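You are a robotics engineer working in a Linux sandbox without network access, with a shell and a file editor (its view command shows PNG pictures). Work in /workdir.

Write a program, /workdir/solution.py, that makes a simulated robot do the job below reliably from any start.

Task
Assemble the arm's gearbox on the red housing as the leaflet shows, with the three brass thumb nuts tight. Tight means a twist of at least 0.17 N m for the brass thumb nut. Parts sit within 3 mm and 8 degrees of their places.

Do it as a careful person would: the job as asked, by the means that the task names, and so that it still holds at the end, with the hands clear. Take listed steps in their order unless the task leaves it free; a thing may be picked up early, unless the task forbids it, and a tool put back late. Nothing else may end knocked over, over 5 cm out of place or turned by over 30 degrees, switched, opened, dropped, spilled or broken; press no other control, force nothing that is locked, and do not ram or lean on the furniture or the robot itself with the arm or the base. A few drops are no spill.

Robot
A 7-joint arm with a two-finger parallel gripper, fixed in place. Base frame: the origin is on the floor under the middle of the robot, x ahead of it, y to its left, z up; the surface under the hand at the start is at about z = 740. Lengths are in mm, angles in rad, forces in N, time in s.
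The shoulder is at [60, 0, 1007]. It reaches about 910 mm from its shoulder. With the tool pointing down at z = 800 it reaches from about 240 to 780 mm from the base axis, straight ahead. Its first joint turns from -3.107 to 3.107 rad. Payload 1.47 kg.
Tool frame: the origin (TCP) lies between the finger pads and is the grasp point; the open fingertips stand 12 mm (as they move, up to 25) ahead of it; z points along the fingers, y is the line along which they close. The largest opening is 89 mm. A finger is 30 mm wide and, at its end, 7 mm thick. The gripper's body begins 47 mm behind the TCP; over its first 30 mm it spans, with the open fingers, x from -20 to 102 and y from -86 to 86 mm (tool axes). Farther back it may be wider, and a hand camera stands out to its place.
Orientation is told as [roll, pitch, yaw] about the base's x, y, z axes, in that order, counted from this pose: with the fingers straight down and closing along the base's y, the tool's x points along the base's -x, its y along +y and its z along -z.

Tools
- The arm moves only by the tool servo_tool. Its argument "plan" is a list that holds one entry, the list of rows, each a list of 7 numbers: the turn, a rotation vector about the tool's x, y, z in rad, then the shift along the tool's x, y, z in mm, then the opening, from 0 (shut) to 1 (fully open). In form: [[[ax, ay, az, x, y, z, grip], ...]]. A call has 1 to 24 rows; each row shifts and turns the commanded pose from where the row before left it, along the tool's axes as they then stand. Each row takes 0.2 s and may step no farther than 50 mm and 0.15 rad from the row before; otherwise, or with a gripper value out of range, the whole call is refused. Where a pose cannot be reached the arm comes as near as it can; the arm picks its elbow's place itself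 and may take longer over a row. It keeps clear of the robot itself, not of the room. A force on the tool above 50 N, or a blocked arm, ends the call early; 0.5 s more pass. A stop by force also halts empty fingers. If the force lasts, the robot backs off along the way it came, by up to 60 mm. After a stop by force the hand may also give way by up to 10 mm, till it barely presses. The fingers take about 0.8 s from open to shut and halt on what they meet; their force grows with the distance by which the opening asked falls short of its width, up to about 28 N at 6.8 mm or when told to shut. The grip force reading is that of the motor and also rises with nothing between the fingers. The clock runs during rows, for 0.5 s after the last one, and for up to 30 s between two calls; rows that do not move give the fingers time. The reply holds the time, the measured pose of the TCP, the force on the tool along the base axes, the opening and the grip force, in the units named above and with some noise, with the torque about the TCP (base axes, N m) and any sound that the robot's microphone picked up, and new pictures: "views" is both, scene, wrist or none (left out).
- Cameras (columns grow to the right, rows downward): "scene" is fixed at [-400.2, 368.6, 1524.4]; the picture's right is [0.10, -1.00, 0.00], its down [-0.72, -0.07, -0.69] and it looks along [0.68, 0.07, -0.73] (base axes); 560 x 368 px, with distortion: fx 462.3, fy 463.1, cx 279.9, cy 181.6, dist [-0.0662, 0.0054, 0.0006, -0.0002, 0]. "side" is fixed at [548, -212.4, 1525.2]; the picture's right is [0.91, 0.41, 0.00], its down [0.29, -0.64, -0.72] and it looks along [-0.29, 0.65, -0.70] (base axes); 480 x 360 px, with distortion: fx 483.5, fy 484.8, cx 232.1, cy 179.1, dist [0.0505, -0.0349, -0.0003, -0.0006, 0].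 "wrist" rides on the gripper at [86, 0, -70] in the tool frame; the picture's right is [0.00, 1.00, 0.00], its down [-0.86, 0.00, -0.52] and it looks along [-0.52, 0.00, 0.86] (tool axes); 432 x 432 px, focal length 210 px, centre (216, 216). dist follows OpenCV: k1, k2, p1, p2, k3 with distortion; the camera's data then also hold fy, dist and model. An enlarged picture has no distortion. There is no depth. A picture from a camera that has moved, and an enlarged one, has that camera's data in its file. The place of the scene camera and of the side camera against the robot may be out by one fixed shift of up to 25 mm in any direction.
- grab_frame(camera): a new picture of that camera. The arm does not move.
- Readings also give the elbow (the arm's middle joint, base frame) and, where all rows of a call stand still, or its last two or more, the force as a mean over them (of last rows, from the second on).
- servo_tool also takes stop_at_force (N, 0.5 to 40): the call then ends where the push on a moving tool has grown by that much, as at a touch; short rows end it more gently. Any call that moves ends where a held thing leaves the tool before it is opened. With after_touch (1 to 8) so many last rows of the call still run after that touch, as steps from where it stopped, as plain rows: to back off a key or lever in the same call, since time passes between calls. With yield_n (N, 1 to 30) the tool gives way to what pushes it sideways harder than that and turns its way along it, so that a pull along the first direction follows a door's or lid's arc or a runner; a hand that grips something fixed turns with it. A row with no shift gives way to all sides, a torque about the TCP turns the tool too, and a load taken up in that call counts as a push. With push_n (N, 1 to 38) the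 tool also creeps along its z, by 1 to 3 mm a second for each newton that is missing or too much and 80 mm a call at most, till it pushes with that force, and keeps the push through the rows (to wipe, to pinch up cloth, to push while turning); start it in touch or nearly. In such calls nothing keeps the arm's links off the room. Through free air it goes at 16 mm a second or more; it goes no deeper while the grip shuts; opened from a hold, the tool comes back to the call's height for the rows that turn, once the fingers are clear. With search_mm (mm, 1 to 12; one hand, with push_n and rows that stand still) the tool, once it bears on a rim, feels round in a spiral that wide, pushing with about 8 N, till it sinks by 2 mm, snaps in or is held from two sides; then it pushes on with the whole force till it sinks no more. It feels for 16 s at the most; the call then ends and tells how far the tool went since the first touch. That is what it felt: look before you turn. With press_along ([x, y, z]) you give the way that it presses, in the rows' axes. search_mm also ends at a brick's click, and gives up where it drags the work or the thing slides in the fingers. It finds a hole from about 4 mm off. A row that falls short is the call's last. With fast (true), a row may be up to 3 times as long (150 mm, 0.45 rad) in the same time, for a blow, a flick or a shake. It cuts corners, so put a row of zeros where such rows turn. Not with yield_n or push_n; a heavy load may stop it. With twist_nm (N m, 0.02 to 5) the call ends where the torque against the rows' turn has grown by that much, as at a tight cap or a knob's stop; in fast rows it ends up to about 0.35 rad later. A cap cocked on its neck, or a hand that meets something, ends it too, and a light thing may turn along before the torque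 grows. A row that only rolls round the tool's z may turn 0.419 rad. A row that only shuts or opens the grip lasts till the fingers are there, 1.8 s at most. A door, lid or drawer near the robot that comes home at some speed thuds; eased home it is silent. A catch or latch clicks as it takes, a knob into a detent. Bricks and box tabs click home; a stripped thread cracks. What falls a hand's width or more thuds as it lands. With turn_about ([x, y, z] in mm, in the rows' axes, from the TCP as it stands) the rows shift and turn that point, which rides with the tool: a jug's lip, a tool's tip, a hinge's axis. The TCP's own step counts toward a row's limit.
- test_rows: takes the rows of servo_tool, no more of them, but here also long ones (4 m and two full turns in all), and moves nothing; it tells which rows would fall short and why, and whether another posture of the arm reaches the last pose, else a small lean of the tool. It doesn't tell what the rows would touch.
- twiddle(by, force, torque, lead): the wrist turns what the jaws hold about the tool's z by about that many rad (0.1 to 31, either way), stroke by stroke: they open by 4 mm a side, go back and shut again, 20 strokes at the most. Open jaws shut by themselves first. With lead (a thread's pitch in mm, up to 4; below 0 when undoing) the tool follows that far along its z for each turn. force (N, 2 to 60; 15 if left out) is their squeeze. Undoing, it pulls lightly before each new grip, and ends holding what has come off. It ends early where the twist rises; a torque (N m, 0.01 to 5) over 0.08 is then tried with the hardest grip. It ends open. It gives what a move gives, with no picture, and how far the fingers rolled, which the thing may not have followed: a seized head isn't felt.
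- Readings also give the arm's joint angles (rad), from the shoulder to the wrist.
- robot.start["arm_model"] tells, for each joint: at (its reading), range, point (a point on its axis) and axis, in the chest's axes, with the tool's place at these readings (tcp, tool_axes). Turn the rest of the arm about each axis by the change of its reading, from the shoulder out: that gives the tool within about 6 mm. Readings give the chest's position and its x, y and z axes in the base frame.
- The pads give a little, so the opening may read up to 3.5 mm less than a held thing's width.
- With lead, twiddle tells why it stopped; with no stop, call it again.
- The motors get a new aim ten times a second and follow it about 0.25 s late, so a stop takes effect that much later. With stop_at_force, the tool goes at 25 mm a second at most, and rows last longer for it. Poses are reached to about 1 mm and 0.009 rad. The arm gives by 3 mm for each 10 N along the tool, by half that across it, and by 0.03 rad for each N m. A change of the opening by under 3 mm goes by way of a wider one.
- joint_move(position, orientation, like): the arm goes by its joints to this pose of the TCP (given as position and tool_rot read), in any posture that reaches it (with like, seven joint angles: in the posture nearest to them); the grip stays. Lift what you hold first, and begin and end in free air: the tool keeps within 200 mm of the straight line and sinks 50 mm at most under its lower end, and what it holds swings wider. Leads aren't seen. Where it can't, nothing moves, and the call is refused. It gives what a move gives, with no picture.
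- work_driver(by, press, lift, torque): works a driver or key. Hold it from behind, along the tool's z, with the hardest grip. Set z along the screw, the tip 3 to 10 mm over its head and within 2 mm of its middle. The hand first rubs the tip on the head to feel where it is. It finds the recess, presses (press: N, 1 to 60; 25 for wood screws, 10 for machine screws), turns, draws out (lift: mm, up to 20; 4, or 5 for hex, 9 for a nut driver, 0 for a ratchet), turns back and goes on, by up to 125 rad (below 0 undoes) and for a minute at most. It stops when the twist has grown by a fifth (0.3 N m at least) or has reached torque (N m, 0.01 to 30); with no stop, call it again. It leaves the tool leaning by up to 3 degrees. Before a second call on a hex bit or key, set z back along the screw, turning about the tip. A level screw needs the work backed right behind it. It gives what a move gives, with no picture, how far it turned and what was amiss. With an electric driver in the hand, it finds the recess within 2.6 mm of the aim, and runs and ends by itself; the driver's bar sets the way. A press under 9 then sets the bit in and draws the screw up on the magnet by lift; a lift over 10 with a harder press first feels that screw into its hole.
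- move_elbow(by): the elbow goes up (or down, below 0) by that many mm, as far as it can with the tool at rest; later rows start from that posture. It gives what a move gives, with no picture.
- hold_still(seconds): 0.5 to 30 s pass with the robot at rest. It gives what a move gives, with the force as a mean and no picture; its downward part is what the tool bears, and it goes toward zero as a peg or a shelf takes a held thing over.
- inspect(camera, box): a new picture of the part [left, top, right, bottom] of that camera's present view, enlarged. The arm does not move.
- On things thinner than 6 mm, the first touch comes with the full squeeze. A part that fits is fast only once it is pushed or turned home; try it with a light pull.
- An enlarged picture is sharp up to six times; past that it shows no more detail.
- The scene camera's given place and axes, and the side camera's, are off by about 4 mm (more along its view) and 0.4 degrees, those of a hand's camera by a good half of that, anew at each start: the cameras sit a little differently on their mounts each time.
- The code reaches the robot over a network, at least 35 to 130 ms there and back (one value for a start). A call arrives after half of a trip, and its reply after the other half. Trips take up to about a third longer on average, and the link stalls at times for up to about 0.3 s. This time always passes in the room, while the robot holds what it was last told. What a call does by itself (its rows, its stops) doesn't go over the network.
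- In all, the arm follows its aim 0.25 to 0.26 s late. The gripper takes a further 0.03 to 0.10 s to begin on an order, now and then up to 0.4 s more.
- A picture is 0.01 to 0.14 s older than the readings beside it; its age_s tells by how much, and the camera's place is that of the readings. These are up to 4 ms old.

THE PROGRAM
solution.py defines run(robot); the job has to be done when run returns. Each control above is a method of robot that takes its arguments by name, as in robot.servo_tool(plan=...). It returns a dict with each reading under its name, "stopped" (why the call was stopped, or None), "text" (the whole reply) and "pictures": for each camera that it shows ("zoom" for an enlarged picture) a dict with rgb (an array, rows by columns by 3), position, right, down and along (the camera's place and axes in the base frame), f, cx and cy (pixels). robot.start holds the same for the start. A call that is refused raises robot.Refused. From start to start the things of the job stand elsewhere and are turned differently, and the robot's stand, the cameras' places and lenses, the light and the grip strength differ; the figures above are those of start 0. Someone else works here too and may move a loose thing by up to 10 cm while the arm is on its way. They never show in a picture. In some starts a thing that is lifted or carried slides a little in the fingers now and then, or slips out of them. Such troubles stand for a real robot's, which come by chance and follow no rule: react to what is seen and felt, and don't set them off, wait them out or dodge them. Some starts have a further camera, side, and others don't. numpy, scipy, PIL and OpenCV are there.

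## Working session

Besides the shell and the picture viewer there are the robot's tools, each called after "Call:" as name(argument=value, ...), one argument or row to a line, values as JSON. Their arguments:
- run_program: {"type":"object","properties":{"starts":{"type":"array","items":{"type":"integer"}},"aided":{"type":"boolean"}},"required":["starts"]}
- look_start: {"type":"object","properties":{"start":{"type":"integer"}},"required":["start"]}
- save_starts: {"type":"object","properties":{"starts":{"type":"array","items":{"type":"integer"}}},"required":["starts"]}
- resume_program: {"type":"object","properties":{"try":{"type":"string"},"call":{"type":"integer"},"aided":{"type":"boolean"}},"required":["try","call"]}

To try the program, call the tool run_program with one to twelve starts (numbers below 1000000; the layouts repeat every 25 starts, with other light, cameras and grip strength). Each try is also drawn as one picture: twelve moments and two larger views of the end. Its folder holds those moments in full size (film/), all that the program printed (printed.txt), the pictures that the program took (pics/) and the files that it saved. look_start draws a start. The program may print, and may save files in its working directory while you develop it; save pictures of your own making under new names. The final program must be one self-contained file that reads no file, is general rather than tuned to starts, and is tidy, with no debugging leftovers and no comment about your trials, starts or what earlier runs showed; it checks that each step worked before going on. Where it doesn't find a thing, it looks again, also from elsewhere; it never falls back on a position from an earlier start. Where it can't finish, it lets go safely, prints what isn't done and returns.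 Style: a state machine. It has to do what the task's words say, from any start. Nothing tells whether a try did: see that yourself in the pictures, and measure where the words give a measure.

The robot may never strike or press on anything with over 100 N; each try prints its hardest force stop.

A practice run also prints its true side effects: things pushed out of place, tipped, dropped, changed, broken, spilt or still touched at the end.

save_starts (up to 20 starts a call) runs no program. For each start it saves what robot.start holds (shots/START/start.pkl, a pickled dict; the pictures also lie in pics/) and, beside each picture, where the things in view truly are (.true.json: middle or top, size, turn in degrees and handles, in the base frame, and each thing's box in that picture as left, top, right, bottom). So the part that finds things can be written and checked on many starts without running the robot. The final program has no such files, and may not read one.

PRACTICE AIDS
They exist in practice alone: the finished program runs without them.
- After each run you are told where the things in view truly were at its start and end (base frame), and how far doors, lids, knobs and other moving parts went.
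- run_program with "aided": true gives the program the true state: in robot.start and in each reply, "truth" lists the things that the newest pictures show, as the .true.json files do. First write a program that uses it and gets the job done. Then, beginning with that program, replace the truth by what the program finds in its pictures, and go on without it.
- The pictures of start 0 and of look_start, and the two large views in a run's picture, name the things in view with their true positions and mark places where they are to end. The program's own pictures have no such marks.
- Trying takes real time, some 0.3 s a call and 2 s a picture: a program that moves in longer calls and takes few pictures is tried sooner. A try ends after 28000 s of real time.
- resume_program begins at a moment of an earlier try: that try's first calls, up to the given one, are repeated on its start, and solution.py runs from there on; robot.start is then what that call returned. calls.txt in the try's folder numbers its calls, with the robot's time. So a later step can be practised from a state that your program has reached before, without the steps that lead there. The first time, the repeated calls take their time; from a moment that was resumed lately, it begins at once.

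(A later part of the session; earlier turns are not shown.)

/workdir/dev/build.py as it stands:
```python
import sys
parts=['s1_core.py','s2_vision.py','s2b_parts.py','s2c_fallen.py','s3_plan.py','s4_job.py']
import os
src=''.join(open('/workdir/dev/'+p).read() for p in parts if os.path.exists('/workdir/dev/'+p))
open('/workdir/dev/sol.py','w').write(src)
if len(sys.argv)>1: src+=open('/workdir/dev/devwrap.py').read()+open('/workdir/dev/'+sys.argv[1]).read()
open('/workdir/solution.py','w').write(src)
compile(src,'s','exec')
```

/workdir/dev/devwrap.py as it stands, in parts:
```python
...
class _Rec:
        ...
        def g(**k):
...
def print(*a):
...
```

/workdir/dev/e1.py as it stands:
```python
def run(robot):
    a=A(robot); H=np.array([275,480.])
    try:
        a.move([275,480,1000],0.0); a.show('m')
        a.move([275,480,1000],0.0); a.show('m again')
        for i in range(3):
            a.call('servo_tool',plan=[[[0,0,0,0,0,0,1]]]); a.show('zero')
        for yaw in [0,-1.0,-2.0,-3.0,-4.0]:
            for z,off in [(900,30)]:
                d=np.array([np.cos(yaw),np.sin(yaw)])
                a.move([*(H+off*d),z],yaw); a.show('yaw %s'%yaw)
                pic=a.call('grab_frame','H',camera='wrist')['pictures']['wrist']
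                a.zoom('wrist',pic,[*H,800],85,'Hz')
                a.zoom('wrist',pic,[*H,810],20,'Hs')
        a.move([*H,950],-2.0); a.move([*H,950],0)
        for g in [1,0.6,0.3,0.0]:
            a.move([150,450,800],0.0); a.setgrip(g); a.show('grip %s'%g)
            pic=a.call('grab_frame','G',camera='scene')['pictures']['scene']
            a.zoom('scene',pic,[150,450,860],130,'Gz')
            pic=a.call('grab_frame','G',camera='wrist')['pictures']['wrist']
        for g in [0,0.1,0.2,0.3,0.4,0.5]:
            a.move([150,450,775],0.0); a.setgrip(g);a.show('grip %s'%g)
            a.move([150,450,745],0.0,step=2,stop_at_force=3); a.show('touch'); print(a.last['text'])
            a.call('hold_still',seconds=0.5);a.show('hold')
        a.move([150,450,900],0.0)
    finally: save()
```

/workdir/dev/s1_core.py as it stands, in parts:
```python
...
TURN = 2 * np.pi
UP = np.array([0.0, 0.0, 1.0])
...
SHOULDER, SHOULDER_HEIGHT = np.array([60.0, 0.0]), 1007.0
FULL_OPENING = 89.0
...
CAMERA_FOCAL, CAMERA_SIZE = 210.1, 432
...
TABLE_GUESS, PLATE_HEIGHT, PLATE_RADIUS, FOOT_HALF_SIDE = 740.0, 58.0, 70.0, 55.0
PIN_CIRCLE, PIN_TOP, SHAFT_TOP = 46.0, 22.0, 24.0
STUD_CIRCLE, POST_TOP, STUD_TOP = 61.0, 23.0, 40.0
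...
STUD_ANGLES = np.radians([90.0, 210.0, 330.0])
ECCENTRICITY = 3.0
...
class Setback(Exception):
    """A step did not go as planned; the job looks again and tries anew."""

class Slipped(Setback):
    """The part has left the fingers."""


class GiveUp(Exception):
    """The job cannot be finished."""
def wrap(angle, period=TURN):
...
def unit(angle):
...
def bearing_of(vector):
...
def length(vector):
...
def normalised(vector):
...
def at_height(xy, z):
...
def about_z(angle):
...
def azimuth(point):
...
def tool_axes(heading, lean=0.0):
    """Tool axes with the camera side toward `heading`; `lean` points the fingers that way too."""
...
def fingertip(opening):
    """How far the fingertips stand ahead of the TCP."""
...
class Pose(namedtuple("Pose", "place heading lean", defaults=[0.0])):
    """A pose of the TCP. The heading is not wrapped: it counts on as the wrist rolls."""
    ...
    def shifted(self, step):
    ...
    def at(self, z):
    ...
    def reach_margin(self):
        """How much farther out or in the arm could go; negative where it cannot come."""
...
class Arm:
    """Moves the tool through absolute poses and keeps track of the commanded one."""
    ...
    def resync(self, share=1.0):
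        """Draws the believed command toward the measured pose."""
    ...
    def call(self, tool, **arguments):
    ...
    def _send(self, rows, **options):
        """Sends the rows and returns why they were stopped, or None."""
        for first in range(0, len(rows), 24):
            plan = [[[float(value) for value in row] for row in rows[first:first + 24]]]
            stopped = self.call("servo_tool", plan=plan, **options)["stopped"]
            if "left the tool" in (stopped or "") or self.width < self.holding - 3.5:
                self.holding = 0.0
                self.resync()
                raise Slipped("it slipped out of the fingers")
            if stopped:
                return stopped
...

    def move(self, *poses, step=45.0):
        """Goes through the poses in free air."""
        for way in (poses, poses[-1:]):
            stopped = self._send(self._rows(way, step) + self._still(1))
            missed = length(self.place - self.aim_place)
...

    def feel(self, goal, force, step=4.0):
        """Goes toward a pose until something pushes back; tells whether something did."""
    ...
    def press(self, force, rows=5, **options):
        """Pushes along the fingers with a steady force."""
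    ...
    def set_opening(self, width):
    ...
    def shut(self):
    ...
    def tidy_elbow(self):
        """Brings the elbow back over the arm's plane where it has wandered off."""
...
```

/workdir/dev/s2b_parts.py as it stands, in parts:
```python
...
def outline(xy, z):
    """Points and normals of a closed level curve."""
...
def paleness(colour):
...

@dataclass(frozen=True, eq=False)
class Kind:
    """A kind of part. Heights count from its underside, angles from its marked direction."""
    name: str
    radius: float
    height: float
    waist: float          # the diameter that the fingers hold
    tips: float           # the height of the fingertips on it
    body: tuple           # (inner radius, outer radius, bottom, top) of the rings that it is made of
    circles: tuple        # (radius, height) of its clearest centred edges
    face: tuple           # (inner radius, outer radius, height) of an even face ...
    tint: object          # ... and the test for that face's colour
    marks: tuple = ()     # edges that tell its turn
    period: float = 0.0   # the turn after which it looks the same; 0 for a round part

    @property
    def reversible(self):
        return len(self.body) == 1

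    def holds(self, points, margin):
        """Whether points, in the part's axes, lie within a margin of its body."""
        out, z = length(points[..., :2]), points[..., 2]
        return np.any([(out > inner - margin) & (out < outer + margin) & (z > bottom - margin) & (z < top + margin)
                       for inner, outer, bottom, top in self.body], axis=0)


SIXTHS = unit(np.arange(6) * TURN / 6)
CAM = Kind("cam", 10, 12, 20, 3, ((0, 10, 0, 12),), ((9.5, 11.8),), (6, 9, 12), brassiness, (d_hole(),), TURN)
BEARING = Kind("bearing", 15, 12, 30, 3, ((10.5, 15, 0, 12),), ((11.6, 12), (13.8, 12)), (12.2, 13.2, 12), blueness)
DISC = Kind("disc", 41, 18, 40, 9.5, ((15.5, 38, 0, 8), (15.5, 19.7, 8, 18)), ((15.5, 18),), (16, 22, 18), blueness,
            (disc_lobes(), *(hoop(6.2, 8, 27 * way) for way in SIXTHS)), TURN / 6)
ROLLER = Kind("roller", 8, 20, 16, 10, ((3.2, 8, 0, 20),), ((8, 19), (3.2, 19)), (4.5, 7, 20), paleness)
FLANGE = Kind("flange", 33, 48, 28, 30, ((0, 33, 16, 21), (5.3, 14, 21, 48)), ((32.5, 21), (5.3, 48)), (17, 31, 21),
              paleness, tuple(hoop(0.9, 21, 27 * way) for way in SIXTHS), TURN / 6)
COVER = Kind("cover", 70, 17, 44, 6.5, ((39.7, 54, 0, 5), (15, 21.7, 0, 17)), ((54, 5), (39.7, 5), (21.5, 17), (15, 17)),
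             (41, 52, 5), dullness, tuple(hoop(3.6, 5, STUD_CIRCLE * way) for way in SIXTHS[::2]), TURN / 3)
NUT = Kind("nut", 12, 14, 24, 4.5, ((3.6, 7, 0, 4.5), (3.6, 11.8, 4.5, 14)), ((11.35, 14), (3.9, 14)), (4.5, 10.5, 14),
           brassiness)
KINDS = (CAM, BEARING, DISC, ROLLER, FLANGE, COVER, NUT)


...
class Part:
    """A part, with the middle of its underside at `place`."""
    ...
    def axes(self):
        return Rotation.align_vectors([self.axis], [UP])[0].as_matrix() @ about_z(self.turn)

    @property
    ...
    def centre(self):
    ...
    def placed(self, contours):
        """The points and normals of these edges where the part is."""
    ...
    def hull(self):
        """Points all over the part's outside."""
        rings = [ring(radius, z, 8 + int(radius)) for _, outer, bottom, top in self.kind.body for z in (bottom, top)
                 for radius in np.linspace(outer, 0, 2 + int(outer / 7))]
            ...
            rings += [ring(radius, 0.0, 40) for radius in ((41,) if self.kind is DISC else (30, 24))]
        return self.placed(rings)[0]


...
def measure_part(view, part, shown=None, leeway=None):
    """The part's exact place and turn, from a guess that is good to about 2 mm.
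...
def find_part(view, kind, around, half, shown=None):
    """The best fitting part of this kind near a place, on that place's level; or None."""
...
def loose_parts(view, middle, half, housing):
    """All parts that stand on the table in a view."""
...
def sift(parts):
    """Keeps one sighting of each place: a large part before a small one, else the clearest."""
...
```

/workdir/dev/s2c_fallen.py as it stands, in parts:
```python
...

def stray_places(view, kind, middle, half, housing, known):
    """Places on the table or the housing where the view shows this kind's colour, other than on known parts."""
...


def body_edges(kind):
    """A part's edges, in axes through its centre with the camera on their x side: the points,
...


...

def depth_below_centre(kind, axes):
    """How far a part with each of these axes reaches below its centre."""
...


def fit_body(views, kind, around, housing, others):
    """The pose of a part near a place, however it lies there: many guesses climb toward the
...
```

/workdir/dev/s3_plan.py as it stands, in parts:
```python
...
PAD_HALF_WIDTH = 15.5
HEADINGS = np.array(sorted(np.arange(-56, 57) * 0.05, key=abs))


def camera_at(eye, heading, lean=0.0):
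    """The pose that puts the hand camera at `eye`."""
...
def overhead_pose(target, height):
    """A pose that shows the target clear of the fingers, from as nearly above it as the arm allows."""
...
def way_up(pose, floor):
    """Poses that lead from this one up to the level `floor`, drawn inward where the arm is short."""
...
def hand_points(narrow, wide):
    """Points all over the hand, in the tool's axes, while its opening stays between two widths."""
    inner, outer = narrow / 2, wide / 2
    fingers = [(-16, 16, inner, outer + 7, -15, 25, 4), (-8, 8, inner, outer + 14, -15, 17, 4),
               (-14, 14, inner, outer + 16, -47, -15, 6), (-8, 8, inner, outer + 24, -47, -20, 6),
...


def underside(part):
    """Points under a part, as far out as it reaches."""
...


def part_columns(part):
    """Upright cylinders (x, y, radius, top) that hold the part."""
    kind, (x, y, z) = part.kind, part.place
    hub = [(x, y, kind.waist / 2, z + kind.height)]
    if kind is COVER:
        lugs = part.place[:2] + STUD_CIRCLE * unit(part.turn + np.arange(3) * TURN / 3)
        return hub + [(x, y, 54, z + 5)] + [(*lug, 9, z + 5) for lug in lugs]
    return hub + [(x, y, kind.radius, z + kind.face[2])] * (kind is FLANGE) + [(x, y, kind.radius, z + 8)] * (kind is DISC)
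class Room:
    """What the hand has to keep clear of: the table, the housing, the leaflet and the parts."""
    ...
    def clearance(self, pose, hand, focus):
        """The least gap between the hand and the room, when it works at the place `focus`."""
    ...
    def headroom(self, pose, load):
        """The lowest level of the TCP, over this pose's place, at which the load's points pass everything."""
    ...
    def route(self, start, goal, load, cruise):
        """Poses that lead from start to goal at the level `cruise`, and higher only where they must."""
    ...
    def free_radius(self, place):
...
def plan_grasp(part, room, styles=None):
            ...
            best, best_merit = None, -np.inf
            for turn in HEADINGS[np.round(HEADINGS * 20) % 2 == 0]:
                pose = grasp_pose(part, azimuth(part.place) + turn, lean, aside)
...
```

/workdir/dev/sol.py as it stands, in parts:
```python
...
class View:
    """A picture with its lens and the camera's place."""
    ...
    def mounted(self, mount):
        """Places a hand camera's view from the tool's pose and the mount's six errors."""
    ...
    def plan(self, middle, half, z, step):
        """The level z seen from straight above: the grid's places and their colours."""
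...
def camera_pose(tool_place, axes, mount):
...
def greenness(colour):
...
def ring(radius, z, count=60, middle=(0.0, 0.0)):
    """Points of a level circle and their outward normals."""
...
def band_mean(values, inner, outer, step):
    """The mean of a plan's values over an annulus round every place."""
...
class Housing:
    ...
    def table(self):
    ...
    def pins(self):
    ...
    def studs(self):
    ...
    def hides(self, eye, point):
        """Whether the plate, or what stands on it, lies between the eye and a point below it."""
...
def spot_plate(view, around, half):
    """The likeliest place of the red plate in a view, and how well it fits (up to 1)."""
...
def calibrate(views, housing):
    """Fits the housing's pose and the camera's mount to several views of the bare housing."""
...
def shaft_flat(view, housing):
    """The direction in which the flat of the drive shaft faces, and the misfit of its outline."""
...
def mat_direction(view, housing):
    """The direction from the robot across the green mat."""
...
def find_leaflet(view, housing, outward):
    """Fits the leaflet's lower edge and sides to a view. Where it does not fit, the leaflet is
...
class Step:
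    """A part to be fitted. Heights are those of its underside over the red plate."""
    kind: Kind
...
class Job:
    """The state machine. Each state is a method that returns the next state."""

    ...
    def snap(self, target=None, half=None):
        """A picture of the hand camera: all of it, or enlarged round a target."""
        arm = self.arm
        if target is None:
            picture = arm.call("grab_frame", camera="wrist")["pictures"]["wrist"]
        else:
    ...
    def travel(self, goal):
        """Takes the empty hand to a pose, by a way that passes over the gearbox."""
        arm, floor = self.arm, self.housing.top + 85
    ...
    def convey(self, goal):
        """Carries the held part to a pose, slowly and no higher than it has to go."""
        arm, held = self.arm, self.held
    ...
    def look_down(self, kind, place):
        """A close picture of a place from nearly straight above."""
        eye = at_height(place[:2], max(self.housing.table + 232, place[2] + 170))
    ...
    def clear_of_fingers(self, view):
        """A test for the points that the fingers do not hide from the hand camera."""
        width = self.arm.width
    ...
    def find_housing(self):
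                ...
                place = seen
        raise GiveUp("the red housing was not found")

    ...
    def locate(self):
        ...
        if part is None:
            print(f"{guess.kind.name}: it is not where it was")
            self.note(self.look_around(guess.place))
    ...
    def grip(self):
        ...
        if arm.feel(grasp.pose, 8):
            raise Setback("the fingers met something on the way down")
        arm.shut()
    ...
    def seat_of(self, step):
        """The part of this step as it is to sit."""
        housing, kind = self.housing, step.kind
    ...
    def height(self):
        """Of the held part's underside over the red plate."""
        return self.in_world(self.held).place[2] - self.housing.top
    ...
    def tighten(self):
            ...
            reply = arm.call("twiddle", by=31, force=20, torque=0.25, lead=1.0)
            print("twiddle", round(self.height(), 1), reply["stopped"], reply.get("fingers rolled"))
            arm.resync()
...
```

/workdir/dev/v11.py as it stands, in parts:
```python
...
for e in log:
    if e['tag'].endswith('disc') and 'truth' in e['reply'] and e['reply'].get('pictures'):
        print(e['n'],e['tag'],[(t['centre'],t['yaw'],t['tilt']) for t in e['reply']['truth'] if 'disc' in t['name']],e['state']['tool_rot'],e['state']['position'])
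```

View /tmp/a.png

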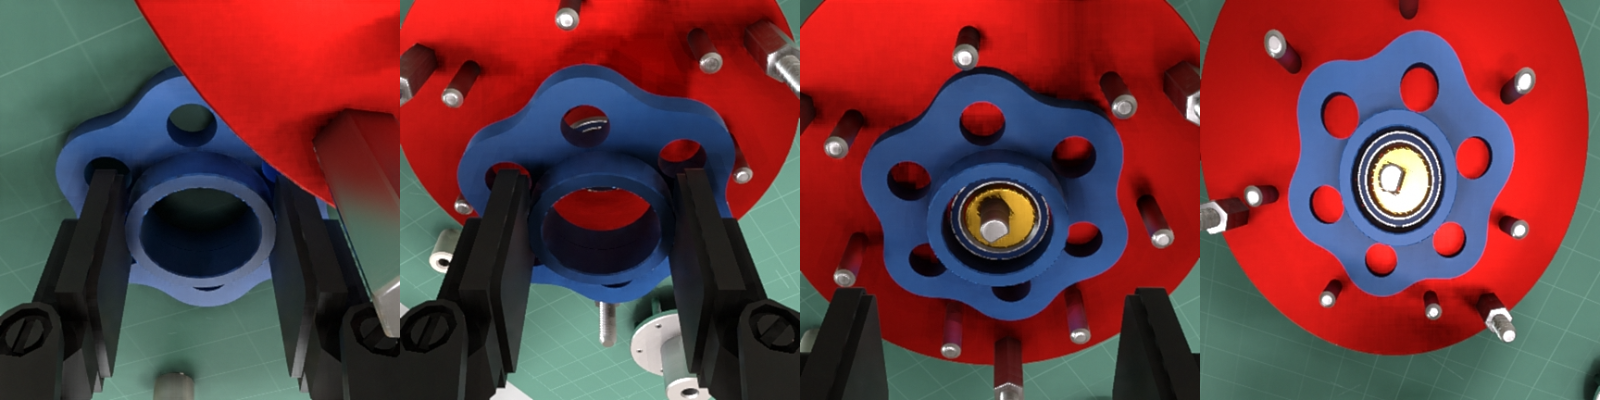

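```bash
cd /workdir/dev
python3 - <<'E'
s=open('s2b_parts.py').read()
s=s.replace('''    period: float = 0.0   # the turn after which it looks the same; 0 for a round part

''','''    period: float = 0.0   # the turn after which it looks the same; 0 for a round part
    feet: float = 0.0     # how far out it stands on lobes or pins

    @property
    def rims(self):
        """(radius, height) of the corners of its outline."""
        return [(outer, z) for _, outer, *ends in self.body for z in ends] + [(self.feet, 0.0)]

''')
a=s.index('    def holds(self'); b=s.index('SIXTHS =')
s=s[:a]+'''    def holds(self, points, margin):
        """Whether points, in the part's axes, lie within a margin of its body or bore."""
        out, z = length(points[..., :2]), points[..., 2]
        return np.any([(out < outer + margin) & (z > bottom - margin) & (z < top + margin)
                       for _, outer, bottom, top in self.body], axis=0)

    def depth(self, axes):
        """How far it reaches below its centre, for each of these directions of its axis."""
        return np.max([radius * length(axes[..., :2]) - (z - self.height / 2) * axes[..., 2]
                       for radius, z in self.rims], axis=0)


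'''+s[b:]
s=s.replace("for way in SIXTHS)), TURN / 6)","for way in SIXTHS)), TURN / 6, 41)").replace("for way in SIXTHS), TURN / 6)","for way in SIXTHS), TURN / 6, 30)")
s=s.replace('''        return Rotation.align_vectors([self.axis], [UP])[0].as_matrix() @ about_z(self.turn)
''','''        hinge = at_height(unit(bearing_of(np.array(self.axis)) + TURN / 4), 0.0)
        return Rotation.from_rotvec(self.tilt * hinge).as_matrix() @ about_z(self.turn)
''')
a=s.index('        rings = [ring(radius, z, 8'); b=s.index('        return self.placed(rings)[0]')
s=s[:a]+'''        rings = [ring(radius, z, 8 + int(radius)) for rim, z in self.kind.rims
                 for radius in np.linspace(rim, 0, 2 + int(rim / 7))]
        if self.kind is COVER:
            rings += [ring(9, 0.0, 8, STUD_CIRCLE * way) for way in SIXTHS[::2]]
'''+s[b:]
open('s2b_parts.py','w').write(s)

s=open('s2c_fallen.py').read()
a=s.index('def depth_below_centre'); b=s.index('def fit_body')
s=s[:a]+s[b:]
s=s.replace("depth_below_centre(kind, axes)","kind.depth(axes)")
a=s.index('def stray_places'); b=s.index('def body_edges')
s=s[:a]+'''def whiteness(colour):
    return paleness(colour) * np.clip(2 - 12 * greenness(colour), 0, 1) * np.clip(colour.max(axis=-1) / 220, 0, 1)


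def stray_places(view, kind, middle, half, housing, known):
    """Places on the table or the housing where a view shows this kind's colour, other than on
    the known parts; the clearest first."""
    view = copy(view)
    view.image = view.image.copy()
    for part in known:
        if part.kind.tint is kind.tint:
            shape = cv2.convexHull(np.clip(view.pixels(part.hull()), -9999, 9999).round().astype(np.int32))
            cv2.fillConvexPoly(view.image, shape, (0, 0, 0))
    size, found = min(kind.radius, 54), []
    for level in np.array([housing.table, housing.top + 15]) + kind.height / 2:
        grid, colour = view.plan(middle, half, level, 1.0)
        tint = whiteness(colour) if kind.tint is paleness or kind is BEARING else kind.tint(colour)
        score = band_mean(tint, 0, size, 1.0) - band_mean(tint, size + 6, size + 11, 1.0)
        peaks = (score > 0.15) & (score == cv2.dilate(score, np.ones((int(2 * size),) * 2, np.uint8)))
        for place, merit in zip(at_height(grid[peaks], level), score[peaks]):
            if level > housing.top:
                possible = length(place[:2] - housing.middle) < PLATE_RADIUS + 5
            else:
                possible = not housing.hides(view.eye, place)
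            if possible:
                found.append((merit, place))
    return sorted(found, key=lambda pair: -pair[0])


'''+s[b:]
open('s2c_fallen.py','w').write(s)

s=open('s3_plan.py').read()
s=s.replace("fingers = [(-16, 16, inner, outer + 7, -15, 25, 4), (-8, 8, inner, outer + 14, -15, 17, 4),",
            "tip = fingertip(narrow)\n    fingers = [(-16, 16, inner, outer + 7, -15, tip, 4), (-8, 8, inner, outer + 14, -15, tip - 8, 4),")
a=s.index('def underside'); b=s.index('def part_columns')
s=s[:a]+s[b:]
s=s.replace('''    kind, (x, y, z) = part.kind, part.place
    hub =''','''    kind, (x, y, z) = part.kind, part.place
    if part.tilt > 0.1:
        hull = part.hull()
        return [(*part.centre[:2], length((hull - part.centre)[:, :2]).max(), hull[:, 2].max())]
    hub =''')
s=s[:s.index('@dataclass\nclass Grasp')]+'''@dataclass
class Grasp:
    pose: Pose
    width: float
    opening: float
    rest_lean: float = None   # the lean at which the part is set down, if it cannot be fitted as it is held


def within_reach(pose):
    return min(pose.reach_margin(), pose.shifted(50 * UP).reach_margin()) > 0


def plan_grasp(part, room):
    """The best way to grip an upright part squarely, on the tool's axis; or None."""
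    kind = part.kind
    place = part.place + (kind.tips + fingertip(kind.waist)) * UP
    for opening in (kind.waist + 16, kind.waist + 9):
        hand = hand_points(kind.waist, opening)
        poses = [Pose(place, azimuth(place) + turn) for turn in HEADINGS[np.round(HEADINGS * 20) % 2 == 0]]
        gaps = [(room.clearance(pose, hand, place), pose) for pose in poses if within_reach(pose)]
        merits = [(min(gap, 12) - 2 * abs(pose.heading - azimuth(place)), pose) for gap, pose in gaps if gap > 2.5]
        if merits:
            return Grasp(max(merits, key=lambda pair: pair[0])[1], kind.waist, opening)
    return None


def fetch_options(part, table):
    """Every way to grip a part however it lies, with a cost for the tilt that it keeps when it
    is set down, for the drop that is left and for a short line of contact."""
    kind, axis, ahead = part.kind, np.array(part.axis), azimuth(part.place)
    turns = np.r_[HEADINGS[::3], wrap(bearing_of(axis) - ahead + np.array([0, np.pi]))]
    asides, depths = (grid.ravel() for grid in np.meshgrid(np.arange(-12, 13, 3.0), np.arange(-3, 13, 1.0)))
    for (_, radius, bottom, top), turn, lean in product(kind.body, turns, LEANS):
        axes = tool_axes(ahead + turn, lean)
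        along, width = axis @ axes, 2 * radius
        upright_at = lean
        if abs(along[1]) < 0.13:
            upright_at = wrap(np.arctan2(along[0], -along[2]) - 0.25, np.pi if kind.reversible else TURN) + 0.25
        elif kind.radius <= 15 and radius > 0.9 * kind.radius:
            width = 2 * kind.depth(along[[0, 2, 1]])
        else:
            continue
        if width > 78:
            continue
        middles = np.c_[asides, 0 * asides, fingertip(width) - depths]
        line = middles[:, None] + np.linspace(-0.5, 0.5, 20)[:, None] * (top - bottom) * along
        contact = (top - bottom) * ((np.abs(line[..., 0]) < PAD_HALF_WIDTH - 1.5)
                                    & (line[..., 2] < fingertip(width) - 1.5)).mean(axis=1)
        places = part.place + (bottom + top) / 2 * axis - middles @ axes.T
        rest_lean = np.clip(upright_at, -0.6, 1.1)
        rest_axes = tool_axes(0.0, rest_lean)
        centres = middles + (kind.height - bottom - top) / 2 * along
        drops = centres @ rest_axes[2] - kind.depth(rest_axes @ along) + pad_drop(width, rest_lean) + 1.5
        tilt = abs(upright_at - rest_lean) if abs(along[1]) < 0.13 else part.tilt + 0.3
        costs = (10 * tilt + 0.4 * np.maximum(drops, 0) + 0.6 * np.maximum(0, 9 - contact) + 0.1 * np.maximum(0, 5 - depths)
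                 + 1.5 * abs(lean) + 0.3 * abs(turn) + 0.05 * np.abs(asides) + 0.05 * abs(width - kind.waist))
        for k in np.flatnonzero((contact > 3) & (places[:, 2] - pad_drop(width, lean) > table + 1.5)):
            yield costs[k], Pose(places[k], ahead + turn, lean), width, rest_lean


def pad_drop(width, lean):
    """How far the pads' lowest corner hangs under the TCP."""
    return fingertip(width) * np.cos(lean) + PAD_HALF_WIDTH * abs(np.sin(lean))


def plan_fetch(part, room):
    """The best way to grip a part that has to be set down on the mat first; or None."""
    hands, best, least = {}, None, np.inf
    for cost, pose, width, rest_lean in sorted(fetch_options(part, room.housing.table), key=lambda option: option[0]):
        if cost >= least:
            break
        for spare in (13, 7) if within_reach(pose) else ():
            sizes = round(width), min(FULL_OPENING, round(width) + spare)
            if sizes not in hands:
                hands[sizes] = hand_points(*sizes)
            gap = room.clearance(pose, hands[sizes], part.place)
            total = cost + 0.25 * max(0, 7 - gap) + 0.15 * (13 - spare)
            if gap > 1.5 and total < least and not fouls(part, pose, hands[sizes], width):
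                best, least = Grasp(pose, width, sizes[1], rest_lean), total
    return best


def fouls(part, pose, hand, width):
    """Whether the hand, on its way down to a pose, meets the part elsewhere than between the pads."""
    if part.kind.reversible:
        return False
    points = pose.place + hand[np.abs(hand[:, 1]) > width / 2 + 2.5] @ pose.axes.T
    pads = pose.place + hand @ pose.axes.T
    way = np.concatenate([points + rise * UP for rise in (-1, 6, 12, 20, 30)])
    return (part.kind.holds((way - part.place) @ part.axes, 1.0).any()
            or part.kind.holds((pads - part.place) @ part.axes, -1.0).any())


def plan_rest(held, load, start, lean, room, outward):
    """A pose with this lean that sets the held part down on a free place of the mat, where it
    can be gripped squarely; or None. `load` holds the part's points in the tool's axes."""
    housing, kind = room.housing, held.kind
    hand = hand_points(kind.waist, kind.waist + 16)
    places = [at_height(housing.middle, housing.table) + about_z(outward) @ [a, b, 0]
              for a in range(-110, 71, 20) for b in range(-260, 261, 20)]
    places = [place for place in places if length(place[:2] - housing.middle) > 125
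              and 320 < length(place[:2] - SHOULDER) < 640]
    turns = np.array([-1.8, -1.5, -1.2, 1.2, 1.5, 1.8]) if lean > 0.9 else HEADINGS[::5]
    rise = max(-(load @ tool_axes(0.0, lean)[2]).min(), pad_drop(kind.waist, lean) + 1.5)
    for margin in (40, 22, 10):
        roomy = [place for place in places if room.free_radius(place) > kind.radius + margin]
        for place in sorted(roomy, key=lambda place: length(place - start.place))[:40]:
            for heading in sorted(azimuth(place) + turns, key=lambda heading: abs(heading - start.heading)):
                pose = Pose(place - tool_axes(heading, lean) @ held.centre, heading, lean).at(housing.table + rise)
                arriving = pose._replace(lean=start.lean).shifted(15 * UP)
                if all(within_reach(p) and room.clearance(p, hand, place) > 4 for p in (pose, arriving)):
                    if plan_grasp(Part(kind, place), room):
                        return pose
                    break
    return None
'''
s=s.replace("HEADINGS = np.array(sorted(np.arange(-56, 57) * 0.05, key=abs))\n","HEADINGS = np.arange(-56, 57) * 0.05\nLEANS = (-0.65, -0.5, -0.35, -0.25, -0.15, 0.0, 0.15, 0.25, 0.35, 0.5, 0.65, 0.8, 0.95)\n")
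s=s.replace("HEADINGS[np.round(HEADINGS * 20) % 2 == 0]","HEADINGS[::2]").replace("np.r_[HEADINGS[::3],","np.r_[HEADINGS[::4],").replace("HEADINGS[::5]","HEADINGS[::4]")
open('s3_plan.py','w').write(s)
E
cat > s4_job.py <<'E'


# ---------------------------------------------------------------- the job

@dataclass(eq=False)
class Step:
    """A part to be fitted. Heights are those of its underside over the red plate."""
    kind: Kind
    number: int
    entry: float   # where it first meets what it goes onto
    seat: float    # where it rests in the end


STEPS = (Step(CAM, 0, SHAFT_TOP, 0.0), Step(BEARING, 0, 12.0, 0.0), Step(DISC, 0, 12.0, 0.0),
         *(Step(ROLLER, k, PIN_TOP, 0.0) for k in range(7)),
         Step(FLANGE, 0, 9.0, 2.0), Step(COVER, 0, STUD_TOP, POST_TOP),
         *(Step(NUT, k, 34.0, POST_TOP + 5) for k in range(3)))
CARRY_HEIGHT = 26.0
NUT_TORQUE, NUT_PITCH = 0.25, 1.0
STATES_PER_STEP = 120


class Job:
    """The state machine. Each state is a method that returns the next state."""

    def __init__(self, robot):
        self.arm = Arm(robot)
        self.mount = np.zeros(6)
        self.housing = self.leaflet = None
        self.outward = self.flat = 0.0   # the directions across the mat and of the shaft's flat
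        self.todo = list(STEPS)
        self.loose = []      # the parts that are known to lie about
        self.fitted = []     # the parts in their seats
        self.part = None     # the part being worked on, where it was last
        self.held = None     # that part in the tool's axes, while it is in the fingers
        self.rest_lean = 0.0
        self.goal = None     # the pose that brings the held part to its seat
        self.lookouts, self.leads, self.tried = [], [], []   # of a search for a lost part
        self.visits, self.regripped, self.twisted = 0, False, False   # of the present step

    def run(self):
        state = self.find_housing
        try:
            while state:
                state = self.advance(state)
        except GiveUp as reason:
            self.let_go()
            print(f"Not done, as {reason}: " + ", ".join(step.kind.name for step in self.todo))

    def advance(self, state):
        self.visits += 1
        if self.visits > STATES_PER_STEP:
            raise GiveUp("a step failed again and again")
        try:
            return state()
        except (Setback, self.arm.robot.Refused) as trouble:
            print(f"{self.part.kind.name if self.part else 'start'}: {trouble}")
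            return self.recover

    # ---- helpers

    @property
    def step(self):
        return self.todo[0]

    @property
    def others(self):
        return [part for part in self.loose if part is not self.part] + self.fitted

    @property
    def room(self):
        return Room(self.housing, self.leaflet, self.others)

    @property
    def floor(self):
        """The level at which the empty hand passes over everything."""
        return self.housing.top + 85

    def stands(self, part):
        """Whether a part stands upright on the table."""
        return part.tilt < 0.15 and part.place[2] < self.housing.table + 3

    def seat_of(self, step):
        """The part of this step as it is to sit."""
        housing, kind = self.housing, step.kind
        place, turn = housing.middle, 0.0
        if kind is CAM:
            place, turn = housing.middle + ECCENTRICITY * unit(self.flat), self.flat
        elif kind in (BEARING, DISC):
            place = self.fitted[0].place[:2]
            turn = housing.angle - wrap(bearing_of(place - housing.middle) - housing.angle) / 6 + TURN / 12
        elif kind is ROLLER:
            place = housing.pins[step.number]
        elif kind is FLANGE:
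            turn = self.fitted[2].turn
        elif kind is COVER:
            turn = housing.angle + STUD_ANGLES[0]
        else:
            place = housing.studs[step.number]
        return Part(kind, at_height(place, housing.top + step.seat), turn)

    def in_world(self, held):
        place, axes = self.arm.place, self.arm.axes
        return Part(held.kind, place + axes @ held.place, held.turn + bearing_of(axes[:, 0]), 0.0, axes @ held.axis)

    def load(self):
        """Points all over the held part, in the tool's axes."""
        return (self.in_world(self.held).hull() - self.arm.place) @ self.arm.axes

    def height(self):
        """Of the held part's underside over the red plate."""
        return self.in_world(self.held).place[2] - self.housing.top

    def travel(self, goal):
        """Takes the empty hand to a pose, by a way that passes over the gearbox."""
        arm = self.arm
        way_down = way_up(goal, self.floor)[::-1] + [goal]
        arm.move(*way_up(arm.pose, self.floor), way_down[0])
        arm.tidy_elbow()
        if way_down[1:]:
            arm.move(*way_down[1:])

    def convey(self, goal):
        """Carries the held part to a pose, slowly and no higher than it has to go."""
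        arm, load = self.arm, self.load()
        cruise = self.housing.table + CARRY_HEIGHT - (load @ arm.axes[2]).min()
        load = np.concatenate([load, hand_points(arm.width, arm.width)])
        arm.move(*self.room.route(arm.pose, goal, load, cruise), step=25)

    def snap(self, target=None, half=None):
        """A picture of the hand camera: all of it, or enlarged round a target."""
        arm = self.arm
        if target is None:
            picture = arm.call("grab_frame", camera="wrist")["pictures"]["wrist"]
        else:
            eye, axes = camera_pose(arm.place, arm.axes, self.mount)
            corners = (target + ring(half, 0.0, 16)[0] - eye) @ axes
            pixels = CAMERA_SIZE / 2 + CAMERA_FOCAL * corners[:, :2] / np.maximum(corners[:, 2:], 1.0)
            side = int(np.clip(np.ptp(pixels, axis=0).max(), 72, CAMERA_SIZE))
            left, top = np.clip((pixels.min(axis=0) + pixels.max(axis=0) - side) / 2, 0, CAMERA_SIZE - side)
            box = [int(left), int(top), int(left) + side, int(top) + side]
            picture = arm.call("inspect", camera="wrist", box=box)["pictures"]["zoom"]
        return View(picture, arm.place, arm.axes).mounted(self.mount)

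    def look_down(self, kind, place):
        """A close picture of a place from nearly straight above."""
        eye = at_height(place[:2], max(self.housing.table + 232, place[2] + 170))
        heading = azimuth(place)
        away = place[:2] - self.housing.middle
        if PLATE_RADIUS < length(away) < 95 + kind.radius:
            eye[:2] += 25 * away / length(away)
        eye[:2] += max(0.0, kind.radius - 35) * unit(heading)
        pose = camera_at(eye, heading)
        self.travel(pose if pose.reach_margin() > 0 else overhead_pose(place, 240))
        return self.snap(place + kind.face[2] * UP, kind.radius + 14)

    def look_wide(self, place):
        """A picture of the table round a place."""
        spot = at_height(place[:2], self.housing.table)
        self.travel(overhead_pose(spot, 290))
        return self.snap(spot, 150)

    def look_round(self, kind, place):
        """Close pictures of a place from up to four sides."""
        housing, hand = self.housing, hand_points(0, FULL_OPENING)
        poses = []
        for turn, out in product(np.arange(-2.4, 2.5, 0.4), (-80, 0, 45, 90, 140)):
            heading = azimuth(place) + turn
            eye = at_height(place[:2] + out * unit(heading), housing.top + 185)
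            pose = camera_at(eye, heading, 0.45 * (out < 0))
            seen = place[2] > housing.top or not housing.hides(eye, place)
            if seen and pose.reach_margin() > 0 and self.leaflet.gap(pose.place + hand @ pose.axes.T).min() > 15:
                poses.append((eye, pose))
        chosen = sorted(poses, key=lambda pair: length(pair[0] - place) + abs(pair[1].heading - azimuth(place)))[:1]
        for _ in range(3 * len(chosen)):
            chosen.append(max(poses, key=lambda pair: min(length(pair[0] - eye) for eye, _ in chosen)
                              - 2 * length(pair[0] - place) - 8 * abs(pair[1].heading - azimuth(place))))
        views = []
        for pose in sorted((pose for _, pose in chosen), key=lambda pose: pose.heading) or [overhead_pose(place, 240)]:
            self.travel(pose)
            views.append(self.snap(place, 1.2 * kind.radius + 25))
        return views

    def clear_of_fingers(self, view):
        """A test for the points that the fingers do not hide from the hand camera."""
        width = self.arm.width

        def shown(points):
            shares = np.linspace(0, 0.6, 25)[:, None, None]
            x, y, z = np.moveaxis((points + shares * (view.eye - points) - view.tool_place) @ view.tool_axes, -1, 0)
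            return ~((np.abs(x) < 17) & (z < 26) & (np.abs(np.abs(y) - width / 2 - 8) < 9)).any(axis=0)
        return shown

    def survey_places(self):
        spots = [(-100, -290), (100, -290), (100, -100), (100, 100), (100, 290), (-100, 290), (-100, 100), (-100, -100)]
        return list(self.housing.middle + np.array(spots) @ about_z(self.outward)[:2, :2].T)

    # ---- states: finding things

    def find_housing(self):
        arm = self.arm
        views = [View(picture) for picture in arm.robot.start["pictures"].values()]
        guesses = sorted((spot_plate(view, SHOULDER + [200, 0], 750) for view in views), key=lambda g: -g[1])
        places = [place for place, score in guesses if score > 0.2]
        places += [SHOULDER + 520 * unit(angle) for angle in (0.5, 0.0, 1.0, -0.5, 1.5, -1.0, -1.5)]
        for place in places:
            for _ in range(2):
                arm.move(overhead_pose(at_height(place, TABLE_GUESS), 400))
                view = self.snap()
                seen, score = spot_plate(view, place, 400)
                if score < 0.4:
                    break
                if score > 0.7 and length(seen - place) < 80:
                    self.housing = Housing(seen, TABLE_GUESS + PLATE_HEIGHT)
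                    self.outward = mat_direction(view, self.housing)
                    return self.measure_housing
                place = seen
        raise GiveUp("the red housing was not found")

    def measure_housing(self):
        arm, middle = self.arm, at_height(self.housing.middle, self.housing.top)
        views = []
        for turn, lean, back, height in ((0.0, 0.3, 0, 190), (1.0, 0.0, 70, 170), (2.0, -0.15, 70, 170),
                                         (0.7, 0.0, 10, 250), (-0.8, 0.3, -20, 180), (-2.0, 0.0, 50, 165),
                                         (-1.0, 0.0, 0, 165)):
            heading = azimuth(middle) + turn
            pose = camera_at(middle + at_height(back * unit(heading), height), heading, lean)
            if pose.reach_margin() > 0:
                arm.move(pose)
                views.append(self.snap(middle, 85))
        self.housing, self.mount = calibrate(views, self.housing)
        shaft = at_height(self.housing.middle, self.housing.top + SHAFT_TOP)
        self.flat, _ = shaft_flat(self.snap(shaft, 10), self.housing)
        return self.measure_leaflet

    def measure_leaflet(self):
        self.travel(overhead_pose(at_height(self.housing.middle + 130 * unit(self.outward), self.housing.table), 420))
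        self.leaflet = find_leaflet(self.snap(), self.housing, self.outward)
        return self.survey

    def survey(self):
        self.loose = sift([part for place in self.survey_places()
                           for part in loose_parts(self.look_wide(place), place, 170, self.housing)])
        return self.choose

    def choose(self):
        """Takes up the next step with a fallen part if there is one, else with the nearest."""
        if not self.todo:
            return self.park
        seat = self.seat_of(self.step)
        parts = [part for part in self.loose if part.kind is seat.kind]
        if not parts:
            self.part = seat
            return self.begin_search
        self.part = min(parts, key=lambda part: (self.stands(part), length(part.place - seat.place)
                                                 - 200 * min(part.quality, 0.7)))
        return self.locate if self.stands(self.part) else self.begin_search

    def locate(self):
        guess = self.part
        self.arm.set_opening(guess.kind.waist + 16)
        part = find_part(self.look_down(guess.kind, guess.place), guess.kind, guess.place, 8)
        if part is None:
            raise Setback("it is not where it was")
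        self.loose[self.loose.index(guess)] = self.part = part
        return self.grip

    # ---- states: fitting a part

    def reach_for(self, grasp):
        """Brings the open fingers down round the part, unless the last picture on the way shows that it has moved."""
        arm, part = self.arm, self.part
        if abs(arm.width - grasp.opening) > 3:
            arm.set_opening(grasp.opening)
        tips = grasp.pose.place[2] - pad_drop(grasp.width, grasp.pose.lean)
        self.travel(grasp.pose.shifted((part.hull()[:, 2].max() + 20 - tips) * UP))
        if self.stands(part):
            view = self.snap(part.top, part.kind.radius + 14)
            seen = measure_part(view, part, self.clear_of_fingers(view), 0.1)
            print("hover", part.kind.name, seen.place - part.place, seen.quality)
            if not self.housing.hides(view.eye, part.top) and (seen.quality < 0.4 or length(seen.place - part.place) > 1.5):
                return False
        if arm.feel(grasp.pose, 8) and length(arm.place - grasp.pose.place) > 2.5:
            raise Setback("the fingers met something on the way down")
        return True

    def grip(self):
        arm, part, kind, room = self.arm, self.part, self.part.kind, self.room
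        grasp = self.stands(part) and plan_grasp(part, room) or plan_fetch(part, room)
        print("grasp", grasp)
        if grasp is None:
            return self.make_room
        if not self.reach_for(grasp):
            return self.locate
        arm.shut()
        if not -5 < arm.width - grasp.width < 2.5 and (self.stands(part) or arm.width < 10):
            arm.set_opening(grasp.opening)
            raise Setback("the fingers did not close on it")
        self.loose.remove(part)
        axes = arm.axes
        place = (part.place - arm.place) @ axes - [0, (part.centre - arm.place) @ axes[:, 1], 0]
        self.held = Part(kind, place, part.turn - bearing_of(axes[:, 0]), 0.0, np.array(part.axis) @ axes)
        self.rest_lean = grasp.rest_lean or 0.0
        away = at_height(part.centre[:2] - self.housing.middle, 0.0)
        slide = normalised(away) * max(0.0, PLATE_RADIUS + kind.radius + 9 - length(away)) * (part.place[2] < self.housing.top - 25)
        arm.move(*[arm.pose.shifted(4 * UP)] * bool(slide.any()), arm.pose.shifted(CARRY_HEIGHT * UP + slide), step=15)
        return self.carry if grasp.rest_lean is None and kind is self.step.kind else self.set_down

    def make_room(self):
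        """Turns to the nearest neighbour of a part that the hand cannot get at."""
        gaps = {other: length(other.place - self.part.centre) - other.kind.radius - self.part.kind.radius
                for other in self.loose if other is not self.part and self.stands(other)}
        if min(gaps.values(), default=np.inf) > 70:
            raise GiveUp(f"the hand cannot get at the {self.part.kind.name}")
        self.part = min(gaps, key=gaps.get)
        return self.locate

    def set_down(self):
        """Sets the held part on a free place of the mat, turned toward upright."""
        arm, held = self.arm, self.held
        goal = plan_rest(held, self.load(), arm.pose, self.rest_lean, self.room, self.outward)
        print("rest", goal)
        if goal is None:
            raise GiveUp("the mat has no free place")
        turned = abs(goal.lean - arm.pose.lean) > 0.1
        above = goal.shifted((15 + turned * min(held.kind.radius, 40)) * UP)
        self.convey(above._replace(lean=arm.pose.lean))
        if turned:
            arm.move(above)
        arm.feel(goal.shifted(-3 * UP), 4, step=2)
        self.part = self.in_world(held)
        arm.set_opening(arm.width + 14)
        arm.move(arm.pose.shifted(-25 * arm.axes[:, 2]), step=15)
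        if turned or not self.stands(self.part):
            return self.begin_search
        self.part = Part(held.kind, at_height(self.part.place[:2], self.housing.table), self.part.turn, 1.0)
        self.loose.append(self.part)
        return self.choose

    def carry(self):
        arm, held, seat = self.arm, self.held, self.seat_of(self.step)
        ahead, now = azimuth(seat.place), arm.pose.heading
        turns = HEADINGS
        if held.kind.period:
            turns = wrap(seat.turn - held.turn - ahead + np.arange(0, TURN - 0.1, held.kind.period))
        poses = [Pose(seat.place - tool_axes(ahead + turn) @ held.place, ahead + turn) for turn in turns]
        room, hand = self.room, hand_points(held.kind.waist, held.kind.waist + 8)
        room.columns = room.columns[room.columns[:, 3] > seat.place[2] + held.kind.tips]
        self.goal = max(poses, key=lambda pose: min(room.clearance(pose, hand, seat.place), 5)
                        - 0.3 * abs(pose.heading - ahead) - 0.2 * abs(pose.heading - now))
        self.convey(self.goal.at(self.room.headroom(self.goal, self.load())))
        return self.check_hold

    def check_hold(self):
        """Makes up for a turn of the part in the fingers, and grips it anew if it has slid."""
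        arm, kind, guess = self.arm, self.held.kind, self.in_world(self.held)
        view = self.snap(guess.top, kind.radius + 10)
        seen = measure_part(view, guess, self.clear_of_fingers(view), 0.3)
        turn = seen.turn - guess.turn
        print("held", (seen.place - guess.place) @ arm.axes, np.degrees(turn).round(1), round(seen.quality, 2), arm.width)
        if (seen.quality < 0.4 or length(seen.place - guess.place) > 1.8) and not self.regripped:
            self.regripped = True
            raise Setback("it has slid in the fingers")
        if kind.marks and seen.quality > 0.55 and abs(turn) > (0.07 if kind is CAM else 0.012):
            self.held.turn += turn
            heading = self.goal.heading - turn
            self.goal = Pose(self.seat_of(self.step).place - tool_axes(heading) @ self.held.place, heading)
            arm.move(self.goal.at(arm.pose.place[2]))
        return self.insert

    def insert(self):
        arm, step = self.arm, self.step
        depth = 2 + (step.entry if step.kind is NUT else step.seat)
        touched = arm.feel(self.goal.shifted(-3 * UP), 10, step=3)
        print("insert", step.kind.name, touched, round(self.height(), 1), arm.force, (arm.place - self.goal.place)[:2])
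        for _ in range(2):
            if self.height() > depth:
                arm.press(15, search_mm=4)
                print("search", round(self.height(), 1), arm.force)
        if self.height() > depth:
            raise Setback("it does not go in")
        self.part = self.seat_of(step)
        return self.tighten if step.kind is NUT else self.release

    def tighten(self):
        arm = self.arm
        arm.holding = 0.0
        for _ in range(5):
            reply = arm.call("twiddle", by=31, force=20, torque=NUT_TORQUE, lead=NUT_PITCH)
            print("twiddle", arm.place[2] - self.housing.top, reply["stopped"], reply.get("fingers rolled"))
            arm.resync()
            if reply["stopped"]:
                break
        self.twisted = "torque asked for" in (reply["stopped"] or "")
        return self.release

    def release(self):
        self.arm.set_opening(self.part.kind.waist + 8)
        self.arm.move(self.arm.pose._replace(lean=0.0).at(self.floor + 5), step=20)
        return self.check_height

    def check_height(self):
        """Seen at a slant, a part that sits too high seems to stand beside its seat."""
        seat = self.seat_of(self.step)
        view = self.snap(seat.top, seat.kind.radius + 14)
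        seen = find_part(view, seat.kind, seat.place, 8, self.clear_of_fingers(view))
        print("seated", seen and ((seen.place - seat.place) @ self.arm.axes, round(seen.quality, 2)))
        if seen is None or length(seen.place - seat.place) > (2.4 if seat.kind in (DISC, COVER) else 1.7):
            raise Setback("it does not seem to be in its seat")
        if seat.kind is NUT and not self.twisted:
            raise Setback("it is not tight yet")
        return self.check_turn

    def check_turn(self):
        seat = self.seat_of(self.step)
        kind = seat.kind
        if kind.marks:
            seen = measure_part(self.look_down(kind, seat.place), seat)
            turn = wrap(seen.turn - seat.turn, kind.period)
            print("above", seen.place - seat.place, np.degrees(turn).round(1), round(seen.quality, 2))
            if seen.quality > 0.5:
                seat = self.part = seen
            if seen.quality > 0.5 and abs(turn) > (0.3 if kind is CAM else 0.1):
                print(f"{kind.name}: it sits turned")
                self.loose.append(seen)
                return self.grip
        self.fitted.append(seat)
        self.todo.pop(0)
        self.visits, self.regripped, self.twisted = 0, False, False
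        return self.choose

    def park(self):
        self.arm.move(self.arm.pose.at(self.floor + 100))

    # ---- states: getting over a setback

    def recover(self):
        arm = self.arm
        arm.call("hold_still", seconds=1.0)
        arm.resync()
        if self.part is None:
            return self.find_housing
        if arm.grip == 0 and arm.width > 5:
            arm.holding = arm.width
            return self.set_down
        if arm.grip == 0:
            self.part = self.in_world(self.held)
        return self.begin_search

    def begin_search(self):
        """Lists the places to look at: where the part was last, round the housing if that was near, then everywhere."""
        arm, housing, last = self.arm, self.housing, self.part.centre[:2]
        self.loose = [part for part in self.loose if part is not self.part]
        near = [housing.middle + 115 * unit(self.outward + turn) for turn in np.arange(4) * TURN / 4]
        places = near * bool(length(last - housing.middle) < 160) + self.survey_places()
        self.lookouts = [last] + sorted(places, key=lambda place: length(place - last))
        self.tried = []
        if arm.pose.place[2] < self.floor - 2:
            arm.move(*way_up(arm.pose, self.floor))
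        arm.set_opening(FULL_OPENING)
        return self.search

    def search(self):
        kind, housing = self.part.kind, self.housing
        if not self.lookouts:
            raise GiveUp(f"the {kind.name} was not found")
        place = self.lookouts.pop(0)
        view = self.look_wide(place)
        known = self.others
        new = [part for part in sift(loose_parts(view, place, 170, housing))
               if all(length(part.place - other.place) > 6 for other in known)]
        self.loose += [part for part in new if part.kind is not kind and part.quality > 0.55
                       and any(step.kind is part.kind for step in self.todo)]
        strays = stray_places(view, kind, place, 170, housing, known)
        print("search", place, [(p.kind.name, p.place, round(p.quality, 2)) for p in new], [(round(m, 2), p) for m, p in strays[:4]])
        self.leads = [part.centre for part in new if part.kind is kind] + [p for m, p in strays[:2] if m > 0.25]
        if not self.tried and length(place - housing.middle) < PLATE_RADIUS and self.part.place[2] > housing.top - 5:
            self.leads.append(at_height(place, housing.top + 15 + kind.height / 2))
        return self.examine

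    def examine(self):
        """Looks closely at the next lead, and sees how the part lies if it is there."""
        kind = self.part.kind
        self.leads = [lead for lead in self.leads if all(length(lead - old) > 12 for old in self.tried)]
        if not self.leads:
            return self.search
        lead = self.leads.pop(0)
        self.tried.append(lead)
        part = fit_body(self.look_round(kind, lead), kind, lead, self.housing, self.others)
        print("examine", lead, part.centre, np.array(part.axis), round(part.quality, 2))
        if part.quality < 0.9:
            return self.examine
        self.part = part
        for step in self.todo:
            if step.kind is kind is self.step.kind and part.tilt < 0.12:
                off = part.place - self.seat_of(step).place
                if length(off[:2]) < 2.5 and off[2] < (9 if kind is NUT else 2):
                    self.todo.insert(0, self.todo.pop(self.todo.index(step)))
                    return self.take_hold_of_nut if kind is NUT and not (self.twisted and off[2] < 2) else self.check_turn
        if self.stands(part):
            self.part = Part(kind, at_height(part.centre[:2], self.housing.table), 0.0, 1.0)
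        self.loose.append(self.part)
        return self.locate if self.stands(part) else self.grip

    def take_hold_of_nut(self):
        """Brings the fingers round a nut that sits on its stud."""
        self.part = Part(NUT, at_height(self.seat_of(self.step).place[:2], self.part.place[2]))
        grasp = plan_grasp(self.part, self.room)
        if grasp is None:
            raise GiveUp("the hand cannot get at the nut")
        self.reach_for(grasp)
        return self.tighten

    def let_go(self):
        """Lowers what is held till it bears on something, opens the fingers and lifts the hand clear."""
        arm = self.arm
        try:
            if arm.holding:
                arm.feel(arm.pose.at(self.housing.table + 15), 4)
                arm.set_opening(arm.width + 14)
            if self.housing:
                arm.move(*way_up(arm.pose, self.floor + 40), step=20)
        except (Setback, arm.robot.Refused):
            arm.set_opening(arm.width + 14)


def run(robot):
    Job(robot).run()
E
python3 - <<'E'
s=open('/workdir/dev/s1_core.py').read()
s=s.replace('''class Slipped(Setback):
    """The part has left the fingers."""


''','')
s=s.replace('''            if "left the tool" in (stopped or "") or self.width < self.holding - 3.5:
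                self.holding = 0.0
                self.resync()
                raise Slipped("it slipped out of the fingers")
''','''            if self.holding and ("left the tool" in (stopped or "") or self.width < self.holding - 3.5):
                self.holding = 0.0
                raise Setback("it slipped out of the fingers")
''')
s=s.replace('''        for way in (poses, poses[-1:]):
''','''        for way in (poses, poses[-1:], poses[-1:]):
''')
open('/workdir/dev/s1_core.py','w').write(s)
E
python3 build.py; cat t3.py
```

```text
from data import *
import time
K={k.name:k for k in KINDS}
for d in RUNS:
  log,x,h,T=loadrun(d); P=[Part(K[k],at_height(c[:2],h.table),np.radians(t['yaw']-30)) for (k,c),t in T.items()]
  L=[t for e in log for t in e['reply'].get('truth',[]) if t['name']=='leaflet'][0]; f=np.radians(L['yaw']+90)
  leaf=Leaflet(at_height(L['centre'][:2]-96.5*unit(f),740),f,210)
  for p in P:
    if p.kind is COVER:
      v=views(log,lambda t:t=='look cover')[0]; q=find_part(v,COVER,p.place,12); p.place,p.turn=q.place,q.turn
  out=[]; t0=time.time(); job=Job.__new__(Job); job.housing=h; job.fitted={}; job.flat=x['flat']
  for kind in KINDS:
    for p in [p for p in P if p.kind is kind]:
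      P.remove(p); room=Room(h,leaf,P+list(job.fitted.values())); g=plan_grasp(p,room)
      if g is None: out.append((kind.name,'NONE',int(length(p.place[:2]-h.middle)),int(length(p.place[:2]-SHOULDER))))
      elif not g.square:
        r,g2=plan_rest(p,room,x['outward'],(g.pose.lean,g.aside)); out.append((kind.name,g.pose.lean,round(g.aside),round(g.pose.heading-azimuth(p.place),1),int(length(p.place[:2]-h.middle)),int(length(p.place[:2]-SHOULDER)),r is not None))
      job.fitted[len(job.fitted)]=job.seat_of(job.step)
  print(d[-2:],round(time.time()-t0,1),str(out).replace('np.float64',''))
```

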